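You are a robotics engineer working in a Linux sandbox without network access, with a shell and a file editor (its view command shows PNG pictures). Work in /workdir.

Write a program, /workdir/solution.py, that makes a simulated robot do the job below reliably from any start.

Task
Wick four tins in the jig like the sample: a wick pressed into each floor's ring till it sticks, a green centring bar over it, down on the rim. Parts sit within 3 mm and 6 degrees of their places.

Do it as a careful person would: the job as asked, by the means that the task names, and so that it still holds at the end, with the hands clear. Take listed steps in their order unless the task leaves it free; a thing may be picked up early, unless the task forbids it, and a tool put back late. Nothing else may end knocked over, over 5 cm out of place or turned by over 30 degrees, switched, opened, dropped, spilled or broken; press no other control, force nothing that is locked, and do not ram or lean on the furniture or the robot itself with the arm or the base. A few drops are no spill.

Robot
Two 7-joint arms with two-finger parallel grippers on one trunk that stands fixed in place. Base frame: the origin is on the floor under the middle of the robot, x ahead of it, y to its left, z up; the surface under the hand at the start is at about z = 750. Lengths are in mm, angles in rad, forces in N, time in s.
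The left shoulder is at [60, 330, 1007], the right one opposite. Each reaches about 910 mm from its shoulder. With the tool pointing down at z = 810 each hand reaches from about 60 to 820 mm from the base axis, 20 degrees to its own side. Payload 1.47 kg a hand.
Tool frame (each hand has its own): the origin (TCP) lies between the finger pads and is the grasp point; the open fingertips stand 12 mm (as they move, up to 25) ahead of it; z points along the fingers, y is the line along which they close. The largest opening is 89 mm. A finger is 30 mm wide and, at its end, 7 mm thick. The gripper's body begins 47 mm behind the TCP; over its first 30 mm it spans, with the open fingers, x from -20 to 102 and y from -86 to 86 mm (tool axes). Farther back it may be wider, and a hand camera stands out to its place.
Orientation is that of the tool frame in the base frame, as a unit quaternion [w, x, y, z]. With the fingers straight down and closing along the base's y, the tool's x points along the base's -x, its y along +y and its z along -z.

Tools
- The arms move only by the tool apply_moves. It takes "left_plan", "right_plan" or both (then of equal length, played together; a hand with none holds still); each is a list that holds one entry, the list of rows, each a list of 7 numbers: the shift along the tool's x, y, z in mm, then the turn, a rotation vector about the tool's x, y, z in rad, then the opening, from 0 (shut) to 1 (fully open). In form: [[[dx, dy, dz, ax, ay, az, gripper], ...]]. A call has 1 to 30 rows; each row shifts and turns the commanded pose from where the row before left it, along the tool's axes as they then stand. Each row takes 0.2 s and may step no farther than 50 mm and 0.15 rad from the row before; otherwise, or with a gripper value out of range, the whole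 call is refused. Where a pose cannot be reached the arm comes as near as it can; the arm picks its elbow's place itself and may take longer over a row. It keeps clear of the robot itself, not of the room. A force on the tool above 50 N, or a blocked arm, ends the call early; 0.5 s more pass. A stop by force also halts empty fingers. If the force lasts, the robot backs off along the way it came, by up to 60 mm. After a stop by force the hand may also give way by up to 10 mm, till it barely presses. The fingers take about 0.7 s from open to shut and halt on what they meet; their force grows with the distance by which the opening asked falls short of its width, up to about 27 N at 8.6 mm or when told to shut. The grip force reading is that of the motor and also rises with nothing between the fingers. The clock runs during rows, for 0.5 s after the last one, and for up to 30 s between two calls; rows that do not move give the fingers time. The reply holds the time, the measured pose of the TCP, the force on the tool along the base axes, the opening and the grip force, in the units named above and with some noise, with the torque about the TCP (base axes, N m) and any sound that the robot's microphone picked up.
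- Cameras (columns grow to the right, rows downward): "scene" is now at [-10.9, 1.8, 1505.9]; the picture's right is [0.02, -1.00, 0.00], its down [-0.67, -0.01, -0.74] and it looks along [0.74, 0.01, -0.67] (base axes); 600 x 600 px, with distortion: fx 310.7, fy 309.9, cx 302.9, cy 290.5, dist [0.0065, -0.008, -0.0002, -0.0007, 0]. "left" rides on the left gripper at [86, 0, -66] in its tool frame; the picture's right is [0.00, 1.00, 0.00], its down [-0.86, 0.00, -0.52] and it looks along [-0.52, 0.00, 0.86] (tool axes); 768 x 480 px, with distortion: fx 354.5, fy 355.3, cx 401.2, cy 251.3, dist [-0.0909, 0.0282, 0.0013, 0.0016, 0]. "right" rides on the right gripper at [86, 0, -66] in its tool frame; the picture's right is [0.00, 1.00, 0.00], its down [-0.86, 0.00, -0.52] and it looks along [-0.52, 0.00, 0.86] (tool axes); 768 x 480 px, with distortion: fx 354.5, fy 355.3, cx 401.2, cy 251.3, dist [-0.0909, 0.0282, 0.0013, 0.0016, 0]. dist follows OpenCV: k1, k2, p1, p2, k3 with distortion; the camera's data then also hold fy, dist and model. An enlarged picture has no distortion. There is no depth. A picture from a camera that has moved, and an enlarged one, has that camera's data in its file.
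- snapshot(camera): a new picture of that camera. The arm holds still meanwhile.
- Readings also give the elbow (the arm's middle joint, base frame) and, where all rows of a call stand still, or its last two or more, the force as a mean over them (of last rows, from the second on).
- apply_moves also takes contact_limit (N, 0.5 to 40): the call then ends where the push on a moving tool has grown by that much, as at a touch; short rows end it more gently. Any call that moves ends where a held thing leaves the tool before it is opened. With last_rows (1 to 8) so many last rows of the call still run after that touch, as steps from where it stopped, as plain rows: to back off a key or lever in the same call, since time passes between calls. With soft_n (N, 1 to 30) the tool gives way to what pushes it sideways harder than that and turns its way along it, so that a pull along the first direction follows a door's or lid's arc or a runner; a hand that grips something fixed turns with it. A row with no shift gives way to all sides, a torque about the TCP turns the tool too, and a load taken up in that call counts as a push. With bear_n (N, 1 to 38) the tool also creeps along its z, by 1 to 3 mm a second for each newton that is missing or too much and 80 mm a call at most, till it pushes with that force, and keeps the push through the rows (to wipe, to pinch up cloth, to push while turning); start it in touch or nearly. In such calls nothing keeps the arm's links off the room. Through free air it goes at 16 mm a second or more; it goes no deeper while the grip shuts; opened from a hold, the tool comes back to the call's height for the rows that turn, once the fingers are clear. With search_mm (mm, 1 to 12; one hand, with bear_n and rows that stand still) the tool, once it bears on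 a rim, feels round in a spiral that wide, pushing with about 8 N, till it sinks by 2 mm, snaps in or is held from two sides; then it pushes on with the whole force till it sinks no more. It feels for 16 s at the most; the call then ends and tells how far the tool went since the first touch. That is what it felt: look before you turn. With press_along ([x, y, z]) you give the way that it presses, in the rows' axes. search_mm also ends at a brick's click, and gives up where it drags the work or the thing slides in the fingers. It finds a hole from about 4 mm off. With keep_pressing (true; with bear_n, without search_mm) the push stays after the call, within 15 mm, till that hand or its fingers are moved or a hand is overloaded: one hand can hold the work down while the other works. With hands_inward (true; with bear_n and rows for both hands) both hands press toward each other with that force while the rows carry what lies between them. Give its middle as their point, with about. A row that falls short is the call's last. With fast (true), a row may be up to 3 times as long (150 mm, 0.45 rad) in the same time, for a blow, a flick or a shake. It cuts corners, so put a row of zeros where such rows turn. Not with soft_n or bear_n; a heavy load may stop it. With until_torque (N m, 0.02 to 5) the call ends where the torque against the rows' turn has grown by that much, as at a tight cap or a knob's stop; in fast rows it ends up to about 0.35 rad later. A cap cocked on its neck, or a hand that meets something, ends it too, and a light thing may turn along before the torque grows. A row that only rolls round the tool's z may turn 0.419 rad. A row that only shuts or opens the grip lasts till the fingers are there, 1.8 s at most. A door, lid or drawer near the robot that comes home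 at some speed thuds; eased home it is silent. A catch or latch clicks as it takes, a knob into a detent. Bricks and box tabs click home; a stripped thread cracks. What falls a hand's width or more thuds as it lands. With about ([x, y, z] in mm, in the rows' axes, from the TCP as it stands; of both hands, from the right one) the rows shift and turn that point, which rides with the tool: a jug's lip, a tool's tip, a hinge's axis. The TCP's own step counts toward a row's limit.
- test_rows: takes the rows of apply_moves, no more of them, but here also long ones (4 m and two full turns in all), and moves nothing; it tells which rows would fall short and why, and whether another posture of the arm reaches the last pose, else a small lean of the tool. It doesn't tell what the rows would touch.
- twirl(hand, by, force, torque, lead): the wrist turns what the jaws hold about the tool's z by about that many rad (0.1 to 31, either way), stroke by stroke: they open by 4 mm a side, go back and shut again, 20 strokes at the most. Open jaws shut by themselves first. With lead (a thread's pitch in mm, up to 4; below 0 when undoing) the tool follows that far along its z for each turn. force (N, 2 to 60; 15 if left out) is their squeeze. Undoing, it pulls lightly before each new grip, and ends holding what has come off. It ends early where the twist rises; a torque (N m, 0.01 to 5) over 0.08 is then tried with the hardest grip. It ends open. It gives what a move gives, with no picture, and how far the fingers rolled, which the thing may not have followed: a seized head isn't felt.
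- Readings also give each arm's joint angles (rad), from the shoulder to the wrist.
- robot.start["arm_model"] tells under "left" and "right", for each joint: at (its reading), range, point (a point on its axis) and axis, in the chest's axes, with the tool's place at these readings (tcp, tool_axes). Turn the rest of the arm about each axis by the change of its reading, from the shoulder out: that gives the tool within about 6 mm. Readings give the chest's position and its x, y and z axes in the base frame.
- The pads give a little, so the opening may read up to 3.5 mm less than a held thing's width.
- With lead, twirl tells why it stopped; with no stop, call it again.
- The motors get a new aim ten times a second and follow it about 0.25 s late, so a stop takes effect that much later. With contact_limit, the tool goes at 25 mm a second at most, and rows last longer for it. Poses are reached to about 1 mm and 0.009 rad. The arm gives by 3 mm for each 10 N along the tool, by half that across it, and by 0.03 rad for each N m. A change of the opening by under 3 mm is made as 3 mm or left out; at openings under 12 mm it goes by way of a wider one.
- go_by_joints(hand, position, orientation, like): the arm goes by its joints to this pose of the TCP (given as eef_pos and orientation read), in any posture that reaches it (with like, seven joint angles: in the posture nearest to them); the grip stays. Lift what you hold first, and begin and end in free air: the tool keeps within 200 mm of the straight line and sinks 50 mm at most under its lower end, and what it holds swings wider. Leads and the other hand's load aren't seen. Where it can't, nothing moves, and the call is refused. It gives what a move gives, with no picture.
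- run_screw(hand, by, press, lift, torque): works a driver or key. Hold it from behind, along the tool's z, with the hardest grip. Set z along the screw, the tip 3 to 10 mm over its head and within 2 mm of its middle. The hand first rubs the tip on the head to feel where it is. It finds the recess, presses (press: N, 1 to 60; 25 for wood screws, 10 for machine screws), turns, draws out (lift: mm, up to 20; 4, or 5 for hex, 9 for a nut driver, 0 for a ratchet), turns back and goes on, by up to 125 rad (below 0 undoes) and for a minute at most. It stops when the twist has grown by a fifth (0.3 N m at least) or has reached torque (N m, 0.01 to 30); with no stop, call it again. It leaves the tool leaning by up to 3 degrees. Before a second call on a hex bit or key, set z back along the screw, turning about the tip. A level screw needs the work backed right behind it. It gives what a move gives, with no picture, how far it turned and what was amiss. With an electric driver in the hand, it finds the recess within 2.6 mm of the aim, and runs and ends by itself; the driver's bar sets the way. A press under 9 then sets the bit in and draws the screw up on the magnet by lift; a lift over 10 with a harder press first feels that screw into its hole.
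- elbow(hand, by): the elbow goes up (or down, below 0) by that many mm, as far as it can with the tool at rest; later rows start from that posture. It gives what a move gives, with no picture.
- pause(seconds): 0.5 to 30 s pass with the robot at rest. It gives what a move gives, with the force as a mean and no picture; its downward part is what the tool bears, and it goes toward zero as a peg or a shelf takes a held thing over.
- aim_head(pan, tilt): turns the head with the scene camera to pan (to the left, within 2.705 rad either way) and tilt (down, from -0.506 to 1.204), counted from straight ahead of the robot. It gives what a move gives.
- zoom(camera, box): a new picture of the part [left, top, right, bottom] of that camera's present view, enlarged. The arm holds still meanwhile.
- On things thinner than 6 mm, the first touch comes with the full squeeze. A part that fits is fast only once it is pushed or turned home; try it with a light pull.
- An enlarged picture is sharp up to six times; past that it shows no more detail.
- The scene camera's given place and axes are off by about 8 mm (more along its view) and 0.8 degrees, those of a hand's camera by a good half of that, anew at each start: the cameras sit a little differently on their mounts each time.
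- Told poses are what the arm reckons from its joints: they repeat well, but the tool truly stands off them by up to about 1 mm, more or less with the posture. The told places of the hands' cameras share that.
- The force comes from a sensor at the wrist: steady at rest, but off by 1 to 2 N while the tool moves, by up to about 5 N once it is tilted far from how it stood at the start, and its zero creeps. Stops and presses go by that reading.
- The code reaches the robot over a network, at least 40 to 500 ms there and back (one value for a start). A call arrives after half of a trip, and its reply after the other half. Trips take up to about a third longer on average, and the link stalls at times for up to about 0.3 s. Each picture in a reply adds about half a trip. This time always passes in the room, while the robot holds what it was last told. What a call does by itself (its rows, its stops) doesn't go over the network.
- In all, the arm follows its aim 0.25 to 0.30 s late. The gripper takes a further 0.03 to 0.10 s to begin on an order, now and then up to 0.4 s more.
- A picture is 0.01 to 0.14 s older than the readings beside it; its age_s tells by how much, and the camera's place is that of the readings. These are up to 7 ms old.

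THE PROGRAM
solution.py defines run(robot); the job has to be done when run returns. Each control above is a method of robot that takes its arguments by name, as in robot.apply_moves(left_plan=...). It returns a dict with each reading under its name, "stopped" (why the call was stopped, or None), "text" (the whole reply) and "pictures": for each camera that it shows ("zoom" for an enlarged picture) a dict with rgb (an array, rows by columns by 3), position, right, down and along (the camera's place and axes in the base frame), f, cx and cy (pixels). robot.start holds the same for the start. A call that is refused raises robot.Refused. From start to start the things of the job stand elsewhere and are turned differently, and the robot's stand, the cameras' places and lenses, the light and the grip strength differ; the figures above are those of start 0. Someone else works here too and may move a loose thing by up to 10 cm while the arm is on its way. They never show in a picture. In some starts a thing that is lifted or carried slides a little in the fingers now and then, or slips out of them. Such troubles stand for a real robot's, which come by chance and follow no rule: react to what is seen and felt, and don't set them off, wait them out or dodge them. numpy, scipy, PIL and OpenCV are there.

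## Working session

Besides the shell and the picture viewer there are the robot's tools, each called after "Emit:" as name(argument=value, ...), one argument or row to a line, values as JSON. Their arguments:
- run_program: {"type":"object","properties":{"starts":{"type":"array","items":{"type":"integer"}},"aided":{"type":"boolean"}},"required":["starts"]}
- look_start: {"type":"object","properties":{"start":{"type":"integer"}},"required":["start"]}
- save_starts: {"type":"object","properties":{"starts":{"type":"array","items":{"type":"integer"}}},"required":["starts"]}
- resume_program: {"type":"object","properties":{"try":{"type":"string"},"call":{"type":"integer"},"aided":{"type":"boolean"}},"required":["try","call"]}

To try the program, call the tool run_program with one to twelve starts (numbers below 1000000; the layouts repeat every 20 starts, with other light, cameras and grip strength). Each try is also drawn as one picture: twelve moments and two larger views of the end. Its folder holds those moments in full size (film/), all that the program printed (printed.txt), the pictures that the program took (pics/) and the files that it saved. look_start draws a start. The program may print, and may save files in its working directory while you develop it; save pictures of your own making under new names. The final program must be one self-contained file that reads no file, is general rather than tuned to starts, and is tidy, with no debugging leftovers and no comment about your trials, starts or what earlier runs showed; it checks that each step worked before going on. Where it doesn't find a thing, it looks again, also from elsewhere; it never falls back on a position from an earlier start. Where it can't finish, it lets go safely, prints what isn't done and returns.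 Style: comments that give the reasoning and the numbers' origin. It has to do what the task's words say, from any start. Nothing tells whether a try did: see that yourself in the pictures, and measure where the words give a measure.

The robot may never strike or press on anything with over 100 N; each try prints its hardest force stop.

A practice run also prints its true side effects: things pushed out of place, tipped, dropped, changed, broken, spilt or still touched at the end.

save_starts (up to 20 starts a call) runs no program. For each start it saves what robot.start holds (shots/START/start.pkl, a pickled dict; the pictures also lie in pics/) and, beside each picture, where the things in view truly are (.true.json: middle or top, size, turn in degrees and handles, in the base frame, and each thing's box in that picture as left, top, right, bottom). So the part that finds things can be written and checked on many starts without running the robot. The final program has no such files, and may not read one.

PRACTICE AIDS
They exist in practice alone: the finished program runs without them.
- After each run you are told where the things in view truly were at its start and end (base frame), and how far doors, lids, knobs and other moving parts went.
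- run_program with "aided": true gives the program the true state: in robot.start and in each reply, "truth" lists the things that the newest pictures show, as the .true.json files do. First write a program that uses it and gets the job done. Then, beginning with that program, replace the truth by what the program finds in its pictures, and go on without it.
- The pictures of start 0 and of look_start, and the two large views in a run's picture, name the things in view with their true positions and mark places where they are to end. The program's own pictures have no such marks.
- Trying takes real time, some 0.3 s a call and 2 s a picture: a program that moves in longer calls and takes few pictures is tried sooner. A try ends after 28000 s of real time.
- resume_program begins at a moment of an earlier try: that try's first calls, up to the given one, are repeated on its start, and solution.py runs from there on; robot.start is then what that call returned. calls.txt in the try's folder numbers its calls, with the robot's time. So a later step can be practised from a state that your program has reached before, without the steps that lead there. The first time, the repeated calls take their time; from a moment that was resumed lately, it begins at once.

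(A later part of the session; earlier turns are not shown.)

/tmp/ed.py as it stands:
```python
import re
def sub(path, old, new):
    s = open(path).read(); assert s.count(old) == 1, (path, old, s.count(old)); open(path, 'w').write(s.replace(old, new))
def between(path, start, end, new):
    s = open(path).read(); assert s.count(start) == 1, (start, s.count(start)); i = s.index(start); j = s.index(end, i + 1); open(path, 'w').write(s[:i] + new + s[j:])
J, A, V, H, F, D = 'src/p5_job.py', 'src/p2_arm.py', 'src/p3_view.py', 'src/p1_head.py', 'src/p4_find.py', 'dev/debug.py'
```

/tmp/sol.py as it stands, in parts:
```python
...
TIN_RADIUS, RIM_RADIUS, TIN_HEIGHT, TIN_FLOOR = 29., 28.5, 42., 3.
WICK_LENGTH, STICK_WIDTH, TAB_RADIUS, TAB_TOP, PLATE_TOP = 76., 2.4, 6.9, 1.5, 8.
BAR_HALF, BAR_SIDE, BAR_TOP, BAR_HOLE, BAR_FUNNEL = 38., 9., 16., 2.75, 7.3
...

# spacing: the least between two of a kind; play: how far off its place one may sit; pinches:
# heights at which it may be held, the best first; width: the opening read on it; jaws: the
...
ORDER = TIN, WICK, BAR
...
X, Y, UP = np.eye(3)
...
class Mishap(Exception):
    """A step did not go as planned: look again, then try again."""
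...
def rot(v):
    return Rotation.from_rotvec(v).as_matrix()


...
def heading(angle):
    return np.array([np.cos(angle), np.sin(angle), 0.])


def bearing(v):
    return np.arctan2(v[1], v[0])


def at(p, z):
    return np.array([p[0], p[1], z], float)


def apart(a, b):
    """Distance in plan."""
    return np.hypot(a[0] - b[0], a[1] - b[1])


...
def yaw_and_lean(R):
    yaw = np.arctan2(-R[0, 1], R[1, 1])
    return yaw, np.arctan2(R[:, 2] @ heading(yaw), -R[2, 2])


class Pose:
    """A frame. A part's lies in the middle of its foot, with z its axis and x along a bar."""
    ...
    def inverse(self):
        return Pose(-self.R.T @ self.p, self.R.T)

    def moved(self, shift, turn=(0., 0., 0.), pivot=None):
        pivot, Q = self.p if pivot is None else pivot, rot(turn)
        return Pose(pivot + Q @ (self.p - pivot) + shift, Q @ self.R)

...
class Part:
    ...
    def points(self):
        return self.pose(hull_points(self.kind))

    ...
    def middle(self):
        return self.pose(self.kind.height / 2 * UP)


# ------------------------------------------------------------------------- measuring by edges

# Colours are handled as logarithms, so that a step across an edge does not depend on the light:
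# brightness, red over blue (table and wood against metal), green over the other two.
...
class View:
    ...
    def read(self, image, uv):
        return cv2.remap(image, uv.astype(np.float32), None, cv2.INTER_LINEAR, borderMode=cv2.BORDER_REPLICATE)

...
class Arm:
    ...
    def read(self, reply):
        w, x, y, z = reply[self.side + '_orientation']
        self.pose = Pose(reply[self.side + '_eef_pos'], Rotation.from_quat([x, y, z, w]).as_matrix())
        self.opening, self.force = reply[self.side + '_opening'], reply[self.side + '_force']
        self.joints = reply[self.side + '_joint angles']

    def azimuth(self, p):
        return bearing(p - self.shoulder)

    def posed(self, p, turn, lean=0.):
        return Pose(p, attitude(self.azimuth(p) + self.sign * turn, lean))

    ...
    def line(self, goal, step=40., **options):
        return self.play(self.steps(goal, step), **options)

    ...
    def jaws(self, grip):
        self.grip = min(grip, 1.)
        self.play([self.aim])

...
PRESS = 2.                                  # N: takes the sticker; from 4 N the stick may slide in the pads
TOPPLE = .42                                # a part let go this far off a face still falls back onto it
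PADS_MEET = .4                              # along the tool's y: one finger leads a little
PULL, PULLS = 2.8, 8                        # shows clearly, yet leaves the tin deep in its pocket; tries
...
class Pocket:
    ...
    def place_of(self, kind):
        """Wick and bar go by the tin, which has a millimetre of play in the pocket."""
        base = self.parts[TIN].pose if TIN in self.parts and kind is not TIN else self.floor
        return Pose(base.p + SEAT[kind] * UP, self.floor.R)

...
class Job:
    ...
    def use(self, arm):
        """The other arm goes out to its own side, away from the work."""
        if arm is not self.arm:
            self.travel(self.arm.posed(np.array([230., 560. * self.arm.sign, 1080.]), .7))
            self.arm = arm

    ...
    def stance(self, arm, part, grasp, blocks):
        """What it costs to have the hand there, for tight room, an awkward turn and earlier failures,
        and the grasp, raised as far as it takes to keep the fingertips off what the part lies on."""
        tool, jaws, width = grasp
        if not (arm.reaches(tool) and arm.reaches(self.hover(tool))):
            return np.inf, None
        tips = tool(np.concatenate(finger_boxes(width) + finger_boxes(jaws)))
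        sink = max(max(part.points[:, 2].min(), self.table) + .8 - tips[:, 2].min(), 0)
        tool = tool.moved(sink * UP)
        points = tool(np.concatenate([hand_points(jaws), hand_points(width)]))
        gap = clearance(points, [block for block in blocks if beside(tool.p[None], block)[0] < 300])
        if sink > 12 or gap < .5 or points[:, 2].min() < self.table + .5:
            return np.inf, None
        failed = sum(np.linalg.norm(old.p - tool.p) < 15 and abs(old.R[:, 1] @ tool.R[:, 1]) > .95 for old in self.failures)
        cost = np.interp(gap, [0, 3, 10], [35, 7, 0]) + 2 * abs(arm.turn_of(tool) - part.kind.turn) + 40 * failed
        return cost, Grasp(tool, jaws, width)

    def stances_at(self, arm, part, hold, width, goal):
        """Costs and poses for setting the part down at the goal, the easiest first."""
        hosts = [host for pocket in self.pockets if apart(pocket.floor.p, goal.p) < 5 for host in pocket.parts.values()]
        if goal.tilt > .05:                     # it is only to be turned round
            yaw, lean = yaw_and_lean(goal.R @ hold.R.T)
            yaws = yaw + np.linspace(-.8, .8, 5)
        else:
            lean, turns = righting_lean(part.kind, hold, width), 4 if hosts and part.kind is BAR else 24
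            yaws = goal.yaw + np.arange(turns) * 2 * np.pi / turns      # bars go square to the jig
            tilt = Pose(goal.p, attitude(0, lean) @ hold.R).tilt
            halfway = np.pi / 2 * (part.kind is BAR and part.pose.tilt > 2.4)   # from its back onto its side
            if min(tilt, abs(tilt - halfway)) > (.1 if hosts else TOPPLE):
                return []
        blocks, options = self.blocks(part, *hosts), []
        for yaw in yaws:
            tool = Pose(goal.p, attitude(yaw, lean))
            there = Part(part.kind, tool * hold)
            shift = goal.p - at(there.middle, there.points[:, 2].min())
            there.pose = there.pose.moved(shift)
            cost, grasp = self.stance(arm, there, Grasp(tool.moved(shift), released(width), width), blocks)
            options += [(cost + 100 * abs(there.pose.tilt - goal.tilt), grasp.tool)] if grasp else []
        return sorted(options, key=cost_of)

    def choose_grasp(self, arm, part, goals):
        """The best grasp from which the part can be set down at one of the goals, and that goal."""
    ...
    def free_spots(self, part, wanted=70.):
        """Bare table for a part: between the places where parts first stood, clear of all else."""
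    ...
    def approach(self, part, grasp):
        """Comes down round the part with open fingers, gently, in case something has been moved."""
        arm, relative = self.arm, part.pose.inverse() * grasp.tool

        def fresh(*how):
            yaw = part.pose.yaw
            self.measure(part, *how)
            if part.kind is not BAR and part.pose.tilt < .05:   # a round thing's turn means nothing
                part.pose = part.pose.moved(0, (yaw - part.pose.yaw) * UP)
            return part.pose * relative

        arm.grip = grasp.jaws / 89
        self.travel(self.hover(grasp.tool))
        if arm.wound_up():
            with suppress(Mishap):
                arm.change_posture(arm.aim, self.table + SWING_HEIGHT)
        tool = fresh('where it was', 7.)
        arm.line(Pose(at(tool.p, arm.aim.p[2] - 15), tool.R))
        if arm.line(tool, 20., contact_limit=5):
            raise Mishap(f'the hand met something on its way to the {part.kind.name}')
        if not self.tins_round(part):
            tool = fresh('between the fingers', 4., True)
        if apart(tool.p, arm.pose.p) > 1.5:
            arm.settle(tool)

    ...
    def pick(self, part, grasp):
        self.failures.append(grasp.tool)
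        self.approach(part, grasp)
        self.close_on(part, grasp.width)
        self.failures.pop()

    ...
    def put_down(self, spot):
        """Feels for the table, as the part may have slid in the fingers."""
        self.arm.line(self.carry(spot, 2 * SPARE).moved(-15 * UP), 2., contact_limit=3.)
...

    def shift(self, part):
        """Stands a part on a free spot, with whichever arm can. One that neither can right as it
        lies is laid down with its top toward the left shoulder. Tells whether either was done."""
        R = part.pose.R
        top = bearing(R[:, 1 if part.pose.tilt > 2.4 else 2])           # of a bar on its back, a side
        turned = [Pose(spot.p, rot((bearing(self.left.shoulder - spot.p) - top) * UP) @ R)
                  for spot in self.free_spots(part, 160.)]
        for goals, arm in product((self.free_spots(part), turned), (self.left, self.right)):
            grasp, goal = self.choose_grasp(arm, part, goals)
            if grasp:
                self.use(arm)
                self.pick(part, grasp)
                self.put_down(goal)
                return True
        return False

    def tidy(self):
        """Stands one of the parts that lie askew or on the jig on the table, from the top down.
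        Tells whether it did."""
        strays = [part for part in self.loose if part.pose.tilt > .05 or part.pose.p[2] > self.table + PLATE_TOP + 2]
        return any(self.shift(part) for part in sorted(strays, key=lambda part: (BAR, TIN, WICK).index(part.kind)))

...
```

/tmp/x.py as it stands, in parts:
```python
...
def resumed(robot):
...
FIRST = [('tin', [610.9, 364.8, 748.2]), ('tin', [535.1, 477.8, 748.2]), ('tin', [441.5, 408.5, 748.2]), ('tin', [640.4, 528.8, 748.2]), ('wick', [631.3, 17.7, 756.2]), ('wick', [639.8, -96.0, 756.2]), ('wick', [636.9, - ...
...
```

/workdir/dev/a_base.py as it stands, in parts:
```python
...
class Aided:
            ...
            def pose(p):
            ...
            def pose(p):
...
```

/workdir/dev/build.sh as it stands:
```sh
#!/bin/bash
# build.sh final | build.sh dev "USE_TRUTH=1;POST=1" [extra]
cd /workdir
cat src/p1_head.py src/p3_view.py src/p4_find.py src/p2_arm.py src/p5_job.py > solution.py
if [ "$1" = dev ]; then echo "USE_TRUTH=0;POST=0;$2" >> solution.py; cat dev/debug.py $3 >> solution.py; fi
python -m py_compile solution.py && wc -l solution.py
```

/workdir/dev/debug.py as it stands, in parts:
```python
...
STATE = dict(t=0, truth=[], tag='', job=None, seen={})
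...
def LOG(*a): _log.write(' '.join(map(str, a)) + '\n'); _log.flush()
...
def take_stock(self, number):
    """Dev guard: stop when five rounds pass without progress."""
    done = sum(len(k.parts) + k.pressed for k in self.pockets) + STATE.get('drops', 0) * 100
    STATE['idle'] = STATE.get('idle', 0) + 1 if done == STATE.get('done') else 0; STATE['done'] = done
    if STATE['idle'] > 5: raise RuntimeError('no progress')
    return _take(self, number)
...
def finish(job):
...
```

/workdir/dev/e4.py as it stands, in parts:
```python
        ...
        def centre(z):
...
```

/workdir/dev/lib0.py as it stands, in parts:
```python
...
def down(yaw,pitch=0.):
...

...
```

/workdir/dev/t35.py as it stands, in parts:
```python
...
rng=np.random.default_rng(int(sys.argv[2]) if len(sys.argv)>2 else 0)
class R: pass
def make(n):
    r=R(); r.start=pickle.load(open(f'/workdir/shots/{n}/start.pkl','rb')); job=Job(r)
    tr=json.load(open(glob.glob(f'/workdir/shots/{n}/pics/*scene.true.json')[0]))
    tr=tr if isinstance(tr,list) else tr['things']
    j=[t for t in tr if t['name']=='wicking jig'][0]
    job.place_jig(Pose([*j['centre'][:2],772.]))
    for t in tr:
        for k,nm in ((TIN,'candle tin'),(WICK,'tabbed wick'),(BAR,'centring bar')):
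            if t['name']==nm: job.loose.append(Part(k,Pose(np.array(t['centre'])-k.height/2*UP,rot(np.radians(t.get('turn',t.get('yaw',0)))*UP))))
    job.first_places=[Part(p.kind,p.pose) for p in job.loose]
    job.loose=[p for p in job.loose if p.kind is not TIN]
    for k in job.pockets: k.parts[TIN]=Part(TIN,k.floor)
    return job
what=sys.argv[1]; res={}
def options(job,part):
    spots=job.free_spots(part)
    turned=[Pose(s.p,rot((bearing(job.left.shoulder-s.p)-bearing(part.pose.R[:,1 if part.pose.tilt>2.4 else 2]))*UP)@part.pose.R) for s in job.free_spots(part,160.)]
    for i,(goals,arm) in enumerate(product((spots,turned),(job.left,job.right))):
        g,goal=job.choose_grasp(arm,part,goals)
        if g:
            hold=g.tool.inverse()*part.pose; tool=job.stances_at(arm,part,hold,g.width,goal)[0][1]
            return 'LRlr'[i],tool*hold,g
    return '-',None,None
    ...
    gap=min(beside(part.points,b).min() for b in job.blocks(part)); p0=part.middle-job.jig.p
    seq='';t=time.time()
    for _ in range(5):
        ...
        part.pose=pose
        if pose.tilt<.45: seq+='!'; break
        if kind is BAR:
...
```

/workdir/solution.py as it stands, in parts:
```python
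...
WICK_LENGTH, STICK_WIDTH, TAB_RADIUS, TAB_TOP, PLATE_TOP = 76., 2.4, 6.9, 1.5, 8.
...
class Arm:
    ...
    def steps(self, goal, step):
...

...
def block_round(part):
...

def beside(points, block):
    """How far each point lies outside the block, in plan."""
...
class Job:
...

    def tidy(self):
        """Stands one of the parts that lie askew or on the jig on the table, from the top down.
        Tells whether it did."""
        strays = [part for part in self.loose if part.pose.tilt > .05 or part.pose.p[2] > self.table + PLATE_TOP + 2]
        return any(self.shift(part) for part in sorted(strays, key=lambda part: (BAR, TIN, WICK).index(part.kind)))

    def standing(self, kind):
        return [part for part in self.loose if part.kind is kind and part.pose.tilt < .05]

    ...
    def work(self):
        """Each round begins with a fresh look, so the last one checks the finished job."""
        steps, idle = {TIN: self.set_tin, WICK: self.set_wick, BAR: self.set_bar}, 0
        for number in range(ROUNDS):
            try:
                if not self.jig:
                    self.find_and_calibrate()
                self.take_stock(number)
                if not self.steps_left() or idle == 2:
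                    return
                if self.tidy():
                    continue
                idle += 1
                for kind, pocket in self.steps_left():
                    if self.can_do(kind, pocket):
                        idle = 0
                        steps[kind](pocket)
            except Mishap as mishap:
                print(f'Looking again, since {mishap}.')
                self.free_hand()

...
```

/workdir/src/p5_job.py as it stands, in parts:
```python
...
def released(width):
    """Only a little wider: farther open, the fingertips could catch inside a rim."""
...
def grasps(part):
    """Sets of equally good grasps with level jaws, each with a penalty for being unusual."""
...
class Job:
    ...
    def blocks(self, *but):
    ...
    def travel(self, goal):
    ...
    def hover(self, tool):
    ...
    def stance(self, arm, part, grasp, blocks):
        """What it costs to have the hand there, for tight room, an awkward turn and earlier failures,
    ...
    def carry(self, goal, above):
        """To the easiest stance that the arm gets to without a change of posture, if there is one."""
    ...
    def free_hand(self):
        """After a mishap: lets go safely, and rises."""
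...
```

```bash
cd /workdir; python - <<'E'
exec(open('/tmp/ed.py').read())
between(H, "# spacing: the least", "ORDER = ", '''# spacing: the least between two of a kind; play: how far off its place one may sit; topple: the
# tilt from which it still falls back upright; pinches: heights at which it may be held, the best
# first; width: the opening read on it; jaws: the opening to come in with; turn: the hand's turn
# that suits it.
Kind = namedtuple('Kind', 'name height spacing play topple pinches width jaws turn')
TIN = Kind('tin', TIN_HEIGHT, 45., 3., .42, (28.,), 58., 89., .8)
WICK = Kind('wick', WICK_LENGTH, 14., 2., .2, (47., 66., 28.), 2.4, 22., .8)    # at 47 the tips clear the rim
BAR = Kind('bar', BAR_TOP, 17., 2.7, .42, (), 18., 44., 1.9)
''')
sub(J, "TOPPLE = .42                                # a part let go this far off a face still falls back onto it\n", "")
sub(J, "(.1 if hosts else TOPPLE)", "(.1 if hosts else part.kind.topple)")
sub(J, "if goal.tilt > .05:                     # it is only to be turned round", "if goal.tilt > .05:                     # not yet to be righted")
sub(J, "shift = goal.p - at(there.middle, there.points[:, 2].min())", "shift = goal.p - at(there.pose.p, there.points[:, 2].min())")
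sub(J, "if sink > 12 or gap", "if sink > (5 if part.kind is WICK else 12) or gap")
sub(J, '''        if arm.line(tool, 20., contact_limit=5):
            raise Mishap(f'the hand met something on its way to the {part.kind.name}')
''', '''        feel = 3. * part.lies_flat              # so thin a stick is caught only with the tips on the table
        if arm.line(tool.moved(-feel * UP), 20., contact_limit=5) or feel:
            if arm.pose.p[2] > tool.p[2] + 3.5:
                raise Mishap(f'the hand met something on its way to the {part.kind.name}')
            relative = part.pose.inverse() * Pose(at(tool.p, arm.pose.p[2]), tool.R)
''')
sub(H, '''        return self.pose(self.kind.height / 2 * UP)
''', '''        return self.pose(self.kind.height / 2 * UP)

    @property
    def lies_flat(self):
        return self.kind is WICK and self.pose.tilt > 1.4
''')
between(J, "    def shift(self, part):", "    def tidy(", '''    def ways_up(self, part):
        """Sets of goals for a part that is to stand free on the table, the most direct first."""
        yield self.free_spots(part)
        if part.lies_flat:      # taken square from above, no lean rights it; in a tin it rests half way
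            mouths = [pocket.floor.p + 45 * UP for pocket in self.pockets if list(pocket.parts) == [TIN]]
            if not mouths:
                return
            yield [Pose(p, rot((self.left.azimuth(p) + aside) * UP) @ rot(.7 * Y))
                   for aside in (0, 1.2, -1.2) for p in mouths]
        # Else as it lies, with room all round and its top toward the left shoulder.
        top = bearing(part.pose.R[:, 1 if part.pose.tilt > 2.4 else 2])
        yield [Pose(spot.p, rot((bearing(self.left.shoulder - spot.p) - top) * UP) @ part.pose.R)
               for spot in self.free_spots(part, 160.)]

    def shift(self, part):
        """Takes a part a step toward standing free, with whichever arm can. Tells whether one could."""
        for goals, arm in product(self.ways_up(part), (self.left, self.right)):
            grasp, goal = self.choose_grasp(arm, part, goals)
            if grasp:
                self.use(arm)
                self.pick(part, grasp)
                self.put_down(goal)
                return True
        return False

''')
E
dev/build.sh final; cp solution.py /tmp/sol.py
python - <<'E'
s=open('/workdir/dev/t35.py').read()
i=s.index("    spots=job.free_spots(part)"); j=s.index("        g,goal=")
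s=s[:i]+"    for i,(goals,arm) in enumerate(product(job.ways_up(part),(job.left,job.right))):\n"+s[j:]
s=s.replace("'LRlr'[i]","('LRTUlr' if part.lies_flat else 'LRlr')[i]+(f'{yaw_and_lean(tool.R)[1]:+.0f}' if i in(2,3) and part.lies_flat else '')")
s=s.replace("        if pose.tilt<.45:","""        if s[0] in 'TU':
            k=min(job.pockets,key=lambda k:apart(k.floor.p,pose.p)); tilt=rng.uniform(.6,.92); d=bearing(pose.R[:,2])+rng.normal(0,.2); h=6.9*np.sin(tilt)
            part.pose=Pose(k.floor.p+(3+h)*UP+heading(d)*(27-(39-h)*np.tan(tilt)),rot(d*UP)@rot(tilt*Y)); p0=np.r_[k.centre[:2],tilt*57]; yaw=d; continue
        if kind is WICK and s[0] in 'lr': part.pose=Pose(at(pose.p,756.9),rot(bearing(pose.R[:,2])*UP)@rot(1.655*Y))
        if pose.tilt<.45:""")
s=s.replace("    return job\n","""    for k in job.pockets[:rng.integers(4)]: k.parts[WICK]=Part(WICK,k.place_of(WICK)); job.loose.remove([p for p in job.loose if p.kind is WICK][-1])
    return job
""")
open('/workdir/dev/t35.py','w').write(s)
E
timeout 280 python dev/t35.py wick 0 100
```

```text
1679 solution.py
- [  65. -213.  -18.] 3.05 gap 21 0.5s
- [  58. -199.  -18.] 6.0 gap 9 0.3s
- [  61. -107.  -18.] 3.39 gap 5 0.5s
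- [ 138. -251.  -18.] 0.42 gap 47 0.1s
- [   8. -190.  -18.] 3.53 gap 8 0.5s
- [ 105. -221.  -18.] 5.17 gap 6 0.5s
- [  32. -184.  -18.] 1.72 gap 7 0.6s
- [  -2. -181.  -18.] 1.05 gap 2 0.5s
- [ -43. -240.  -18.] 4.85 gap 4 0.6s
- [ 177. -118.  -18.] 0.4 gap 8 0.2s
- [ 138. -118.  -18.] 6.05 gap 18 0.2s
- [ -51. -161.  -18.] 4.68 gap 15 0.6s
- [ -21. -345.  -18.] 5.3 gap 2 0.4s
- [  36. -193.  -18.] 5.19 gap 18 0.5s
- [  73. -206.  -18.] 5.65 gap 52 0.1s
- [  43. -117.  -18.] 5.8 gap 1 0.4s
- [  -9. -213.  -18.] 1.61 gap 20 0.7s
- [  25. -175.  -18.] 2.84 gap 49 0.5s
- [ -10. -123.  -18.] 0.52 gap 12 0.4s
- [ 118. -137.  -18.] 6.02 gap 28 0.3s
- [  30. -167.  -18.] 1.2 gap 39 0.2s
- [   6. -153.  -18.] 3.46 gap 31 0.3s
- [ -16. -218.  -18.] 4.9 gap 23 0.6s
- [ 116. -138.  -18.] 5.14 gap 15 0.2s
- [   2. -309.  -18.] 4.1 gap 3 0.2s
- [ 105. -138.  -18.] 0.82 gap 18 0.5s
- [  83. -183.  -18.] 1.2 gap 24 0.5s
- [  39. -221.  -18.] 4.96 gap 34 0.7s
- [  39. -217.  -18.] 0.47 gap 12 0.3s
- [  27. -202.  -18.] 2.72 gap 49 0.5s
- [ 207. -146.  -18.] 1.68 gap 13 0.2s
- [ 122. -286.  -18.] 0.32 gap 3 0.2s
- [ -70. -183.  -18.] 3.65 gap 7 0.6s
- [  96. -255.  -18.] 4.99 gap 6 0.5s
- [   7. -161.  -18.] 0.09 gap 23 0.7s
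- [  65. -149.  -18.] 5.02 gap 18 0.2s
- [-108. -168.  -18.] 4.77 gap 13 0.7s
- [  30. -246.  -18.] 4.28 gap 4 0.6s
- [  34. -114.  -18.] 0.49 gap 4 0.5s
wick {'T-1L!': 29, '-': 39, 'T+1L!': 25, 'U+1L!': 4, 'U-1L!': 3}
```

```bash
cd /workdir; sed "s/^    seq='';t=time.time()/    job.loose=[part]; gap=min(beside(part.points,b).min() for b in job.blocks(part)); seq='';t=time.time()/" dev/t35.py > /tmp/t35b.py; timeout 280 python /tmp/t35b.py wick 0 100
```

```text
- [ 117. -193.  -18.] 5.59 gap 71 0.1s
- [  82. -297.  -18.] 5.65 gap 177 0.1s
- [106.  79. -18.] 1.46 gap 3 0.3s
- [  15. -105.  -18.] 3.11 gap 7 0.5s
- [ 129. -114.  -18.] 4.75 gap 0 0.3s
- [ 116. -138.  -18.] 5.14 gap 15 0.2s
- [ 110. -113.  -18.] 2.02 gap 1 0.2s
wick {'T-1L!': 52, '-': 7, 'U-1L!': 2, 'T+1L!': 30, 'U+1L!': 9}
```

```bash
cd /workdir; python - <<'E'
exec(open('/tmp/ed.py').read())
between(J, "    def tidy(self):", "    def standing(", '''    def strays(self):
        """The loose parts that lie askew or on the jig, from the top down."""
        return [part for kind in (BAR, TIN, WICK) for part in self.loose
                if part.kind is kind and (part.pose.tilt > .05 or part.pose.p[2] > self.table + PLATE_TOP + 2)]

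    def crowding(self):
        """The loose parts that may keep the hand from a stray one, the closest first."""
        gaps = [(beside(part.points, block_round(stray)).min(), part)
                for stray in self.strays() for part in self.loose if part is not stray]
        return [part for gap, part in sorted(gaps, key=cost_of) if gap < 50]

''')
sub(J, "                if self.tidy():\n", "                if any(map(self.shift, self.strays())):\n")
sub(J, '''                        steps[kind](pocket)
''', '''                        steps[kind](pocket)
                if idle and any(map(self.shift, self.crowding())):
                    idle = 0
''')
E
dev/build.sh dev "ONLY_TIDY=1" /tmp/x.py; sed -i 's/if STATE\[.idle.\] > 5/if STATE["idle"] > 3/' solution.py
```

```text
1869 solution.py
```

Emit:
resume_program(
  try="066_start18",
  call=406,
  aided=true,
)

```text
start 18: the program ran to its end; ended at 931 s after 200 calls; force stops 0; side effects: none; picture: runs/069_start18/film.png
truly, at the start (base frame, mm): wicking jig middle [615.0, 190.0, 761.0], turned -90.0 degrees; candle tin middle [640.0, 528.0, 771.0], turned 144.0 degrees; tabbed wick middle [630.0, 17.0, 796.0], turned -86.0 degrees; centring bar middle [478.0, 67.0, 758.0], turned 87.0 degrees; candle tin middle [535.0, 477.0, 771.0], turned -157.0 degrees; tabbed wick middle [633.0, -21.0, 796.0], turned -86.0 degrees; centring bar middle [467.0, 307.0, 758.0], turned -43.0 degrees; candle tin middle [441.0, 408.0, 771.0], turned 11.0 degrees; tabbed wick middle [636.0, -59.0, 796.0], turned -86.0 degrees; centring bar middle [545.0, -75.0, 758.0], turned 175.0 degrees; candle tin middle [611.0, 364.0, 771.0], turned 82.0 degrees; tabbed wick middle [639.0, -97.0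, 796.0], turned -86.0 degrees; centring bar middle [532.0, -149.0, 758.0], turned -86.0 degrees; sample board middle [793.0, 328.0, 793.0], turned -97.0 degrees; wick plate middle [632.0, -40.0, 754.0], turned -86.0 degrees; record card middle [798.0, 514.0, 751.0], turned -88.0 degrees
truly, at the end (base frame, mm): wicking jig middle [615.0, 190.0, 761.0], turned -90.0 degrees; candle tin middle [661.0, 237.0, 783.0], turned 113.0 degrees; centring bar middle [478.0, 67.0, 758.0], turned 87.0 degrees; candle tin middle [567.0, 238.0, 783.0], turned 177.0 degrees; tabbed wick middle [581.0, 351.0, 788.0], turned -98.0 degrees; centring bar middle [467.0, 307.0, 758.0], turned -43.0 degrees; candle tin middle [662.0, 142.0, 783.0], turned -18.0 degrees; tabbed wick middle [636.0, -59.0, 796.0], turned -86.0 degrees; centring bar middle [545.0, -75.0, 758.0], turned 175.0 degrees; candle tin middle [567.0, 141.0, 783.0], turned 62.0 degrees; tabbed wick middle [639.0, -97.0, 796.0], turned -86.0 degrees; centring bar middle [532.0, -149.0, 758.0], turned -86.0 degrees; wick plate middle [632.0, -40.0, 754.0], turned -86.0 degrees; metal sheet middle [829.0, -88.0, 751.0], turned -93.0 degrees; candle jar middle [889.0, -1.0, 798.0], turned -20.0 degrees; scent strip middle [974.0, -289.0, 750.0], turned 8.0 degrees
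truly, parts that move: spray button slides from 0 (shut) to 4 (open) mm: -0 at the start, -0 to -0 on the way, -0 at the end
Traceback (most recent call last):
  File "solution.py", line 1842, in finish
    job.work(); job.report()
    ~~~~~~~~^^
  File "solution.py", line 1666, in work
    if self.can_do(kind, pocket):
       ~~~~~~~~~~~^^^^^^^^^^^^^^
  File "solution.py", line 1838, in <lambda>
    Job.can_do = lambda *a: (_ for _ in ()).throw(RuntimeError('tidy over'))
                            ~~~~~~~~~~~~~~~~~~~~~^^^^^^^^^^^^^^^^^^^^^^^^^^^
  File "solution.py", line 1838, in <genexpr>
    Job.can_do = lambda *a: (_ for _ in ()).throw(RuntimeError('tidy over'))
RuntimeError: tidy over
```

```bash
cd /workdir; r=$(ls runs | tail -1); awk '/^choose_grasp wick/{p=1} /^free_hand|^shift/{p=0} p||/^take_stock|wick \[.*tilt [1-9][0-9]/' runs/$r/log.txt | grep -v PIC | sed -E 's/ M=\[[^]]*\]//; s/ J=\[[^]]*\]//' | cut -c1-170 | head -70
```

```text
take_stock (53.4s): 
        [wick [578.2 339.9 754.3] tilt 91.8 err [-0.5 -0.6 -0.9] truetilt 95] 0.81
  seated [tin [661.3 237.7 760.2] tilt 0.0 err [ 0.3  0.7 -1.8] truetilt 0] 1.28 [wick [662.1 237.5 763.2] tilt 0.0 err [  62.1 -134.5   47.2] truetilt 95] 0.95
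choose_grasp wick (0.1s): None
choose_grasp wick (0.0s): None
choose_grasp wick (0.0s): left [604.6 378.8 774. ] turn 0.88 lean 0.00 jaws 22.0 goal [567.2 237.4 805.2]
    #66 r t=725.2 n=30 at=[229.7, -560.8, 1080.7] F=[-0.2, 0.1, 0.0] op=0.0 tl=[4, 1]  
    #68 l t=729.6 n=14 at=[604.2, 379.3, 878.3] F=[-0.4, -0.4, -0.8] op=21.9 tl=[-2, 4]  
measure wick where it was (0.0s): [wick [580.9 343.1 754.3] tilt 91.8 err [ 2.   2.7 -0.9] truetilt 95] x=[2.73 3.21 0.01] sup=0.61
    #70 l t=730.6 n=1 at=[607.2, 383.0, 863.7] F=[-0.5, -0.1, -0.7] op=21.9 tl=[-2, 4]  
    #71 l t=735.2 n=5 at=[607.0, 383.7, 775.4] F=[-0.5, -0.1, 0.0] op=21.9 tl=[-2, 4] {'contact_limit': 5} stopped in row 5 (left hand): the force on the tool changed by 
measure wick between the fingers (0.0s): [wick [580.4 341.9 754.3] tilt 91.8 err [ 1.6  1.4 -0.9] truetilt 95] x=[-0.54 -1.27 -0.  ] sup=0.37
    #73 l t=736.4 n=2 at=[606.3, 381.5, 775.3] F=[0.0, 0.0, -0.6] op=21.9 tl=[-2, 4]  
    #74 l t=737.5 n=2 at=[606.3, 381.6, 775.5] F=[-0.1, -0.1, -0.9] op=21.9 tl=[-2, 4]  
    #75 l t=738.6 n=2 at=[606.5, 381.7, 775.3] F=[-0.8, -0.1, 0.7] op=21.6 tl=[-2, 4]  
    #76 l t=739.7 n=2 at=[606.1, 381.4, 775.4] F=[-0.3, -0.1, -0.8] op=21.9 tl=[-2, 4]  
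    #77 l t=740.9 n=2 at=[606.4, 381.0, 775.5] F=[-0.4, -0.2, -0.8] op=21.9 tl=[-2, 4]  
approach wick (0.1s): 
    #78 l t=742.0 n=1 at=[606.6, 380.6, 775.5] F=[-0.1, -0.1, -0.5] op=2.4 tl=[0, 4]  
    #80 l t=743.1 n=1 at=[606.3, 380.7, 799.1] F=[-0.6, -0.2, -0.9] op=2.4 tl=[-2, 4]  
    #82 l t=746.2 n=11 at=[577.4, 244.0, 899.3] F=[-0.9, 1.9, -0.6] op=2.4 tl=[643, 459]  
    #83 l t=752.6 n=28 at=[577.8, 245.2, 845.1] F=[-0.9, 1.8, -0.8] op=2.4 tl=[644, 458] {'contact_limit': 3.0} 
    #84 l t=753.6 n=1 at=[577.8, 245.2, 845.1] F=[-0.9, 1.8, -0.8] op=15.9 tl=[643, 459]  
    #85 l t=754.9 n=3 at=[577.7, 244.4, 894.8] F=[-0.7, 1.6, -1.0] op=15.9 tl=[642, 458]  
put_down (0.2s): 
take_stock (48.8s): 
        [wick [567.7 237.6 767.2] tilt 36.0 err [ 0.6 -0.1 -2. ] truetilt 36] 0.79
  seated [tin [661.6 237.5 760.2] tilt 0.0 err [ 0.6  0.5 -1.8] truetilt 0] 1.28 [wick [662.2 237.4 763.2] tilt 0.0 err [ 77.2 -13.6   1.2] truetilt 36] 0.91
choose_grasp wick (0.0s): left [601.  262.3 838.4] turn 0.76 lean -0.15 jaws 22.0 goal [582.1 353.2 748.2]
    #151 r t=877.9 n=30 at=[230.2, -561.0, 1081.0] F=[0.0, 0.1, 0.0] op=0.0 tl=[3, 0]  
    #153 l t=882.0 n=16 at=[601.3, 263.0, 887.4] F=[-0.6, -0.4, -0.7] op=21.9 tl=[-122, -82]  
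change_posture left
    #154 l t=883.3 n=3 at=[601.1, 263.2, 977.4] F=[-0.3, -0.3, -0.9] op=21.9 tl=[-122, -82]  
    #156 l t=889.0 n=3 at=[600.9, 262.6, 889.1] F=[0.3, -0.7, -0.5] op=21.9 tl=[-115, -90]  
measure wick where it was (0.0s): [wick [568.  238.  767.2] tilt 36.0 err [ 1.   0.2 -2. ] truetilt 36] x=[ 0.3   0.37 -0.01] sup=0.83
    #158 l t=890.1 n=1 at=[601.3, 262.4, 874.0] F=[-0.2, -0.7, -0.3] op=21.9 tl=[-116, -82]  
    #159 l t=892.2 n=2 at=[601.7, 262.8, 838.0] F=[-0.1, -0.7, -0.7] op=21.9 tl=[-119, -85] {'contact_limit': 5} 
measure wick between the fingers (0.0s): [wick [568.3 238.1 767.2] tilt 36.0 err [ 1.3  0.3 -2. ] truetilt 36] x=[0.3 0.1 0. ] sup=0.68
approach wick (0.1s): 
    #161 l t=893.7 n=1 at=[601.7, 262.8, 838.1] F=[-0.2, -0.7, -0.6] op=2.4 tl=[-118, -87]  
    #163 l t=895.2 n=3 at=[601.5, 262.8, 899.3] F=[-0.1, -0.4, -1.0] op=2.4 tl=[-119, -85]  
    #165 l t=897.7 n=8 at=[575.7, 347.9, 870.2] F=[-0.5, 0.7, -0.3] op=2.4 tl=[328, 329]  
    #166 l t=903.0 n=28 at=[576.7, 347.1, 830.5] F=[0.1, 0.8, 0.6] op=2.4 tl=[330, 330] {'contact_limit': 3.0} stopped in row 24 (left hand): the force on the tool change
    #167 l t=904.1 n=1 at=[576.6, 347.1, 830.3] F=[0.0, 0.7, -0.3] op=15.9 tl=[329, 329]  
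    #168 l t=905.4 n=3 at=[575.9, 346.6, 880.4] F=[-0.2, 0.9, -0.9] op=15.9 tl=[329, 329]  
put_down (0.2s): 
take_stock (25.9s): 
```

```bash
cd /workdir; grep -n -E "bar \[.*tilt [1-9][0-9]|^!! (set|shift)|^free_hand" runs/064_start15/log.txt | head -12 | cut -c1-170; head -3 runs/064_start15/calls.txt; tail -1 runs/064_start15/calls.txt; grep -n -B3 -m3 "^free_hand" runs/064_start15/log.txt | cut -c1-120; grep "    #" runs/064_start15/log.txt | tail -1 | cut -c1-60
```

```text
3:free_hand (0.0s): 
136:!! set_bar: the left arm stopped in row 7 (left hand): the held thing left the tool x=[ 0.15 -0.16  0.  ] sup=0.57
138:free_hand (0.0s): 
189:        [bar [526.  -43.  758.9] tilt 90.8 err [ 0.2 -0.5 -0.2] truetilt 90] 0.83
198:measure bar where it was (0.0s): [bar [526.5 -41.  758.9] tilt 90.8 err [ 0.7  1.6 -0.2] truetilt 90] x=[ 0.51  1.98 -0.01] sup=0.43
202:measure bar between the fingers (0.0s): [bar [526.2 -43.4 758.9] tilt 90.8 err [ 0.3 -0.9 -0.2] truetilt 90] x=[-0.38 -2.42  0.01] sup=0.54
263:  loose [bar [500.6 -65.7 757.2] tilt 90.0 err [ 0.6 -0.8 -1.8] truetilt 90] 0.86
274:measure bar where it was (0.0s): [bar [499.3 -65.7 757.2] tilt 90.0 err [-0.6 -0.8 -1.8] truetilt 90] x=[-1.23  0.05  0.01] sup=0.54
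278:measure bar between the fingers (0.0s): [bar [500.4 -65.4 757.2] tilt 90.0 err [ 0.4 -0.5 -1.8] truetilt 90] x=[ 1.03  0.26 -0.01] sup=0.64
285:!! shift bar: go_by_joints was refused (it found no way there; nothing moved) x=[ 1.03  0.26 -0.01] sup=0.64
291:free_hand (0.2s): 
342:        [bar [494.5 -60.8 757.2] tilt 90.0 err [ 0.1  0.  -1.8] truetilt 90] 0.84
1 0.2 s test_rows
2 3.9 s apply_moves
3 4.3 s test_rows
1553 2620.4 s snapshot
1-FIRST [('tin', [446.0, 389.9, 748.2]), ('tin', [555.7, 369.2, 748.2]), ('tin', [553.7, 559.1, 748.2]), ('tin', [500.6,
2-    #1 l t=677.2 n=1 at=[464.7, 56.4, 893.1] F=[-0.1, 0.0, -0.1] op=16.0 tl=[0, -3] M=[-0.01, 0.0, -0.02] J=[ 0.1  0.2
3:free_hand (0.0s): 
--
135-    #115 l t=852.8 n=10 at=[544.6, -17.1, 887.6] F=[0.5, 0.1, -0.3] op=0.0 tl=[3, 0] M=[-0.01, 0.1, -0.01] J=[ 0.   
136-!! set_bar: the left arm stopped in row 7 (left hand): the held thing left the tool x=[ 0.15 -0.16  0.  ] sup=0.57
137-    #116 l t=853.9 n=1 at=[544.4, -17.3, 887.5] F=[0.3, 0.0, -0.1] op=0.0 tl=[3, 0] M=[-0.01, 0.05, -0.01] J=[ 0.   
138:free_hand (0.0s): 
--
288-!! put_down: go_by_joints was refused (it found no way there; nothing moved) x=[ 1.03  0.26 -0.01] sup=0.64
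289-    #279 l t=1164.1 n=1 at=[490.9, -60.5, 978.1] F=[-0.2, 0.0, 0.0] op=84.0 tl=[493, -280] M=[0.0, -0.01, 0.0] J=[ 2
290-    #280 l t=1165.2 n=1 at=[490.9, -60.5, 978.1] F=[-0.2, -0.1, 0.2] op=84.0 tl=[493, -280] M=[0.02, -0.01, 0.0] J=[
291:free_hand (0.2s): 
    #1131 PIC scan
```

```bash
cd /workdir; cp /tmp/x.py /tmp/x18.py; cat >> /tmp/x18.py <<'E'

def run(robot):
    job, _ = resumed(robot); LOG('FIRST', FIRST)
    job.first_places = [Part({k.name: k for k in ORDER}[n], Pose(p)) for n, p in FIRST]
    for k in job.pockets: k.pressed = k.tested = True; k.parts = {}
    job.left.grip = 0.; job.free_hand(); job.take_stock(0); arm = job.left
    bars = sorted(job.standing(BAR), key=lambda b: apart(b.pose.p, arm.shoulder))
    def drop(part, goal):
        g, goal = job.choose_grasp(arm, part, [goal]); job.use(arm); job.pick(part, g)
        tool = job.carry(goal, 20.); arm.line(tool, 10.); job.held = None; part.pose = arm.pose * job.hold
        arm.jaws(released(arm.opening) / 89); arm.line(job.hover(arm.aim), 20.)
    try:
        drop(bars[0], Pose([470, 420, job.table + 3], rot(2.2 * UP) @ rot(np.pi / 2 * X)))
        drop(bars[1], Pose(job.pockets[3].floor.p + [5, 0, 30], rot(.5 * UP) @ rot(.7 * Y)))
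        k = job.pockets[2]; tin = k.parts.pop(TIN); job.loose.append(tin)
        drop(tin, Pose(job.jig.p + [20, -104, 15]))
    except Exception: print(_tb.format_exc()[-600:]); job.free_hand()
    finish(job)
E
python - <<'E'
exec(open('/tmp/ed.py').read())
sub(D, "if STATE['idle'] > 5:", "if STATE['idle'] > globals().get('PATIENCE', 5):")
E
dev/build.sh dev "ONLY_TIDY=1;PATIENCE=8" /tmp/x18.py
```

```text
1887 solution.py
```

Emit:
resume_program(
  try="066_start18",
  call=406,
  aided=true,
)

```text
start 18: the program ran to its end; ended at 935 s after 196 calls; force stops 0; side effects: none; picture: runs/070_start18/film.png
truly, at the start (base frame, mm): wicking jig middle [615.0, 190.0, 761.0], turned -90.0 degrees; candle tin middle [640.0, 528.0, 771.0], turned 144.0 degrees; tabbed wick middle [630.0, 17.0, 796.0], turned -86.0 degrees; centring bar middle [478.0, 67.0, 758.0], turned 87.0 degrees; candle tin middle [535.0, 477.0, 771.0], turned -157.0 degrees; tabbed wick middle [633.0, -21.0, 796.0], turned -86.0 degrees; centring bar middle [467.0, 307.0, 758.0], turned -43.0 degrees; candle tin middle [441.0, 408.0, 771.0], turned 11.0 degrees; tabbed wick middle [636.0, -59.0, 796.0], turned -86.0 degrees; centring bar middle [545.0, -75.0, 758.0], turned 175.0 degrees; candle tin middle [611.0, 364.0, 771.0], turned 82.0 degrees; tabbed wick middle [639.0, -97.0, 796.0], turned -86.0 degrees; centring bar middle [532.0, -149.0, 758.0], turned -86.0 degrees; sample board middle [793.0, 328.0, 793.0], turned -97.0 degrees; wick plate middle [632.0, -40.0, 754.0], turned -86.0 degrees; record card middle [798.0, 514.0, 751.0], turned -88.0 degrees
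truly, at the end (base frame, mm): wicking jig middle [615.0, 190.0, 761.0], turned -90.0 degrees; candle tin middle [661.0, 237.0, 783.0], turned 113.0 degrees; centring bar middle [478.0, 67.0, 758.0], turned 87.0 degrees; candle tin middle [567.0, 238.0, 783.0], turned 177.0 degrees; tabbed wick middle [566.0, 238.0, 803.0], turned -126.0 degrees; centring bar middle [463.0, 312.0, 758.0], turned 105.0 degrees; candle tin middle [662.0, 142.0, 783.0], turned -18.0 degrees; tabbed wick middle [636.0, -59.0, 796.0], turned -86.0 degrees; centring bar middle [545.0, -75.0, 758.0], turned 175.0 degrees; candle tin middle [567.0, 141.0, 783.0], turned 62.0 degrees; tabbed wick middle [639.0, -97.0, 796.0], turned -86.0 degrees; centring bar middle [532.0, -149.0, 758.0], turned -86.0 degrees; wick plate middle [632.0, -40.0, 754.0], turned -86.0 degrees; metal sheet middle [829.0, -88.0, 751.0], turned -93.0 degrees; candle jar middle [889.0, -1.0, 798.0], turned -20.0 degrees; scent strip middle [981.0, -248.0, 750.0], turned 21.0 degrees
truly, parts that move: spray button slides from 0 (shut) to 4 (open) mm: -0 at the start, -0 to -0 on the way, -0 at the end
Traceback (most recent call last):
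  File "solution.py", line 1882, in run
    drop(bars[0], Pose([470, 420, job.table + 3], rot(2.2 * UP) @ rot(np.pi / 2 * X)))
    ~~~~^^^^^^^^^^^^^^^^^^^^^^^^^^^^^^^^^^^^^^^^^^^^^^^^^^^^^^^^^^^^^^^^^^^^^^^^^^^^^^
  File "solution.py", line 1879, in drop
    tool = job.carry(goal, 20.); arm.line(tool, 10.); job.held = None; part.pose = arm.pose * job.hold
  File "solution.py", line 1399, in carry
    raise Mishap(f'there is no room for the hand with the {self.held.kind.name}')
<run_path>.Mishap: there is no room for the hand with the bar

Traceback (most recent call last):
  File "solution.py", line 1842, in finish
    job.work(); job.report()
    ~~~~~~~~^^
  File "solution.py", line 1666, in work
    if self.can_do(kind, pocket):
       ~~~~~~~~~~~^^^^^^^^^^^^^^
  File "solution.py", line 1838, in <lambda>
    Job.can_do = lambda *a: (_ for _ in ()).throw(RuntimeError('tidy over'))
                            ~~~~~~~~~~~~~~~~~~~~~^^^^^^^^^^^^^^^^^^^^^^^^^^^
  File "solution.py", line 1838, in <genexpr>
    Job.can_do = lambda *a: (_ for _ in ()).throw(RuntimeError('tidy over'))
RuntimeError: tidy over
```

```bash
cd /workdir; r=$(ls runs | tail -1); grep -v "^    #" runs/$r/log.txt | grep -E "^take_stock|^(  loose|        )\[.*tilt [1-9]|^choose_grasp.*(left|right)|^!! (shift|take)|^shift|change_p" | cut -c1-150 | head -70
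```

```text
take_stock (52.7s): 
        [wick [578.3 340.1 754.2] tilt 91.7 err [-0.3 -0.5 -0.9] truetilt 95] 0.80
choose_grasp bar (1.1s): left [452.1 320.3 782.1] turn 5.57 lean -0.10 jaws 44.0 goal [470.  420.  751.2]
take_stock (51.5s): 
        [wick [578.2 340.  754.2] tilt 91.9 err [-0.4 -0.6 -1.1] truetilt 95] 0.80
choose_grasp wick (0.0s): left [604.7 378.8 774. ] turn 0.88 lean 0.00 jaws 22.0 goal [567.3 237.4 805.2]
shift wick (0.4s): 
take_stock (22.9s): 
```

```bash
cd /workdir; python - <<'E'
s=open('/tmp/x18.py').read()
i=s.index("    def drop(part, goal):"); j=s.index("    except Exception: print(_tb")
s=s[:i]+'''    def drop(part, ends, lean0, p, turn, lean):
        options = [job.stance(arm, part, g, job.blocks(part)) for _, gs in sorted(grasps(part), key=cost_of) for g in gs
                   if (g.width > 70) == ends and abs(yaw_and_lean(g.tool.R)[1] - lean0) < .03 and g.jaws > 40][:40]
        g = min(options, key=cost_of)[1]; job.use(arm); job.pick(part, g)
        tool = arm.posed(np.array(p, float), turn, lean); there = Part(part.kind, tool * job.hold)
        tool = tool.moved(tool.p - at(there.middle, there.points[:, 2].min()))
        job.travel(tool.moved(25 * UP)); arm.line(tool, 10., contact_limit=3); job.held = None; part.pose = arm.pose * job.hold
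        arm.jaws(released(arm.opening) / 89); arm.line(job.hover(arm.aim), 20.)
    try:
        drop(bars[0], True, .4, [480, 470, job.table + 14], 2.4, -.95)
        drop(bars[1], False, 0, job.pockets[3].floor.p + [5, 0, 30], 2.6, -.7)
        k = job.pockets[2]; tin = k.parts.pop(TIN); job.loose.append(tin)
        drop(tin, False, 0, job.jig.p + [20, -104, 15], .8, 0)
'''+s[j:]
open('/tmp/x18.py','w').write(s)
E
dev/build.sh dev "ONLY_TIDY=1;PATIENCE=8" /tmp/x18.py
```

```text
1891 solution.py
```

Emit:
resume_program(
  try="066_start18",
  call=406,
  aided=true,
)

```text
start 18: the program ran to its end; ended at 1588 s after 543 calls; force stops 0; side effects: none; picture: runs/071_start18/film.png
truly, at the start (base frame, mm): wicking jig middle [615.0, 190.0, 761.0], turned -90.0 degrees; candle tin middle [640.0, 528.0, 771.0], turned 144.0 degrees; tabbed wick middle [630.0, 17.0, 796.0], turned -86.0 degrees; centring bar middle [478.0, 67.0, 758.0], turned 87.0 degrees; candle tin middle [535.0, 477.0, 771.0], turned -157.0 degrees; tabbed wick middle [633.0, -21.0, 796.0], turned -86.0 degrees; centring bar middle [467.0, 307.0, 758.0], turned -43.0 degrees; candle tin middle [441.0, 408.0, 771.0], turned 11.0 degrees; tabbed wick middle [636.0, -59.0, 796.0], turned -86.0 degrees; centring bar middle [545.0, -75.0, 758.0], turned 175.0 degrees; candle tin middle [611.0, 364.0, 771.0], turned 82.0 degrees; tabbed wick middle [639.0, -97.0, 796.0], turned -86.0 degrees; centring bar middle [532.0, -149.0, 758.0], turned -86.0 degrees; sample board middle [793.0, 328.0, 793.0], turned -97.0 degrees; wick plate middle [632.0, -40.0, 754.0], turned -86.0 degrees; record card middle [798.0, 514.0, 751.0], turned -88.0 degrees
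truly, at the end (base frame, mm): wicking jig middle [615.0, 190.0, 761.0], turned -90.0 degrees; candle tin middle [661.0, 237.0, 783.0], turned 113.0 degrees; centring bar middle [524.0, 21.0, 758.0], turned 75.0 degrees; candle tin middle [567.0, 238.0, 783.0], turned 177.0 degrees; tabbed wick middle [567.0, 238.0, 803.0], turned 21.0 degrees; centring bar middle [496.0, 453.0, 758.0], turned -150.0 degrees; candle tin middle [471.0, 135.0, 771.0], turned -119.0 degrees; tabbed wick middle [636.0, -59.0, 796.0], turned -86.0 degrees; centring bar middle [545.0, -75.0, 758.0], turned 175.0 degrees; candle tin middle [568.0, 141.0, 783.0], turned 61.0 degrees; tabbed wick middle [639.0, -97.0, 796.0], turned -86.0 degrees; centring bar middle [532.0, -149.0, 758.0], turned -86.0 degrees; wick plate middle [632.0, -40.0, 754.0], turned -86.0 degrees; metal sheet middle [829.0, -88.0, 751.0], turned -93.0 degrees; candle jar middle [889.0, -1.0, 798.0], turned -20.0 degrees; scent strip middle [974.0, -289.0, 750.0], turned 8.0 degrees
truly, parts that move: spray button slides from 0 (shut) to 4 (open) mm: -0 at the start, -0 to -0 on the way, -0 at the end
Looking again, since the left arm stopped in row 4 (left hand): the held thing left the tool.
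Traceback (most recent call last):
  File "solution.py", line 1842, in finish
    job.work(); job.report()
    ~~~~~~~~^^
  File "solution.py", line 1666, in work
    if self.can_do(kind, pocket):
       ~~~~~~~~~~~^^^^^^^^^^^^^^
  File "solution.py", line 1838, in <lambda>
    Job.can_do = lambda *a: (_ for _ in ()).throw(RuntimeError('tidy over'))
                            ~~~~~~~~~~~~~~~~~~~~~^^^^^^^^^^^^^^^^^^^^^^^^^^^
  File "solution.py", line 1838, in <genexpr>
    Job.can_do = lambda *a: (_ for _ in ()).throw(RuntimeError('tidy over'))
RuntimeError: tidy over
```

```bash
cd /workdir; r=$(ls runs | tail -1); grep -v "^    #" runs/$r/log.txt | grep -E "^take_stock|^(  loose|        )\[.*tilt [1-9]|^  loose \[.*tilt [1-9]|^choose_grasp.*(left|right)|^!! (shift|take)|^shift|change_p" | cut -c1-150 | head -70
```

```text
take_stock (51.9s): 
        [wick [578.3 339.9 754.3] tilt 91.8 err [-0.4 -0.6 -0.9] truetilt 95] 0.81
take_stock (59.6s): 
  loose [tin [633.2  85.8 762.5] tilt 31.5 err [ 0.4 -0.2 -2.6] truetilt 33] 0.71
        [wick [578.6 340.1 753.9] tilt 91.8 err [-0.1 -0.5 -1.2] truetilt 95] 0.83
        [bar [480.  472.3 757.2] tilt 90.0 err [ 0.5  0.3 -1.8] truetilt 90] 0.88
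        [bar [574.1 140.2 799.4] tilt 5.9 err [ 0.6  0.8 -2.6] truetilt 6] 0.84
choose_grasp bar (0.5s): left [465.2 478.1 773.4] turn 5.56 lean 0.45 jaws 89.0 goal [497.7 450.1 748.2]
shift bar (0.9s): 
change_posture left
take_stock (52.9s): 
  loose [tin [633.2  86.3 762.7] tilt 32.1 err [ 0.4  0.1 -2.5] truetilt 33] 0.72
        [wick [578.8 340.3 754. ] tilt 91.7 err [-0.1 -0.1 -1.1] truetilt 95] 0.83
        [bar [574.  140.1 799.5] tilt 6.1 err [ 0.5  0.8 -2.6] truetilt 6] 0.82
choose_grasp bar (0.0s): left [573.5 140.8 833.4] turn 2.64 lean 0.00 jaws 44.0 goal [524.6  21.7 748.2]
shift bar (0.3s): 
take_stock (52.9s): 
  loose [tin [633.2  85.8 762.5] tilt 31.3 err [ 0.4 -0.1 -2.5] truetilt 33] 0.74
        [wick [578.7 340.2 754.1] tilt 91.7 err [-0.2 -0.3 -1. ] truetilt 95] 0.82
choose_grasp tin (0.0s): left [633.4  71.2 804.4] turn 2.01 lean 0.00 jaws 89.0 goal [471.7 135.3 748.2]
shift tin (0.4s): 
take_stock (54.3s): 
        [wick [578.6 340.1 754.1] tilt 91.6 err [-0.1 -0.4 -1. ] truetilt 95] 0.82
choose_grasp wick (0.0s): left [604.9 379.  774. ] turn 0.89 lean 0.00 jaws 22.0 goal [567.1 237.3 805.2]
!! shift wick: the left arm stopped in row 4 (left hand): the held thing left the tool x=[-2.22 -3.43 -0.01] sup=0.82
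take_stock (52.3s): 
        [wick [681.8 361.3 755.3] tilt 93.7 err [-0.1  0.8 -1.1] truetilt 95] 0.84
choose_grasp wick (0.0s): left [652.3 324.8 774.3] turn 0.90 lean 0.00 jaws 22.0 goal [567.2 237.2 805.2]
shift wick (0.5s): 
take_stock (24.2s): 
```

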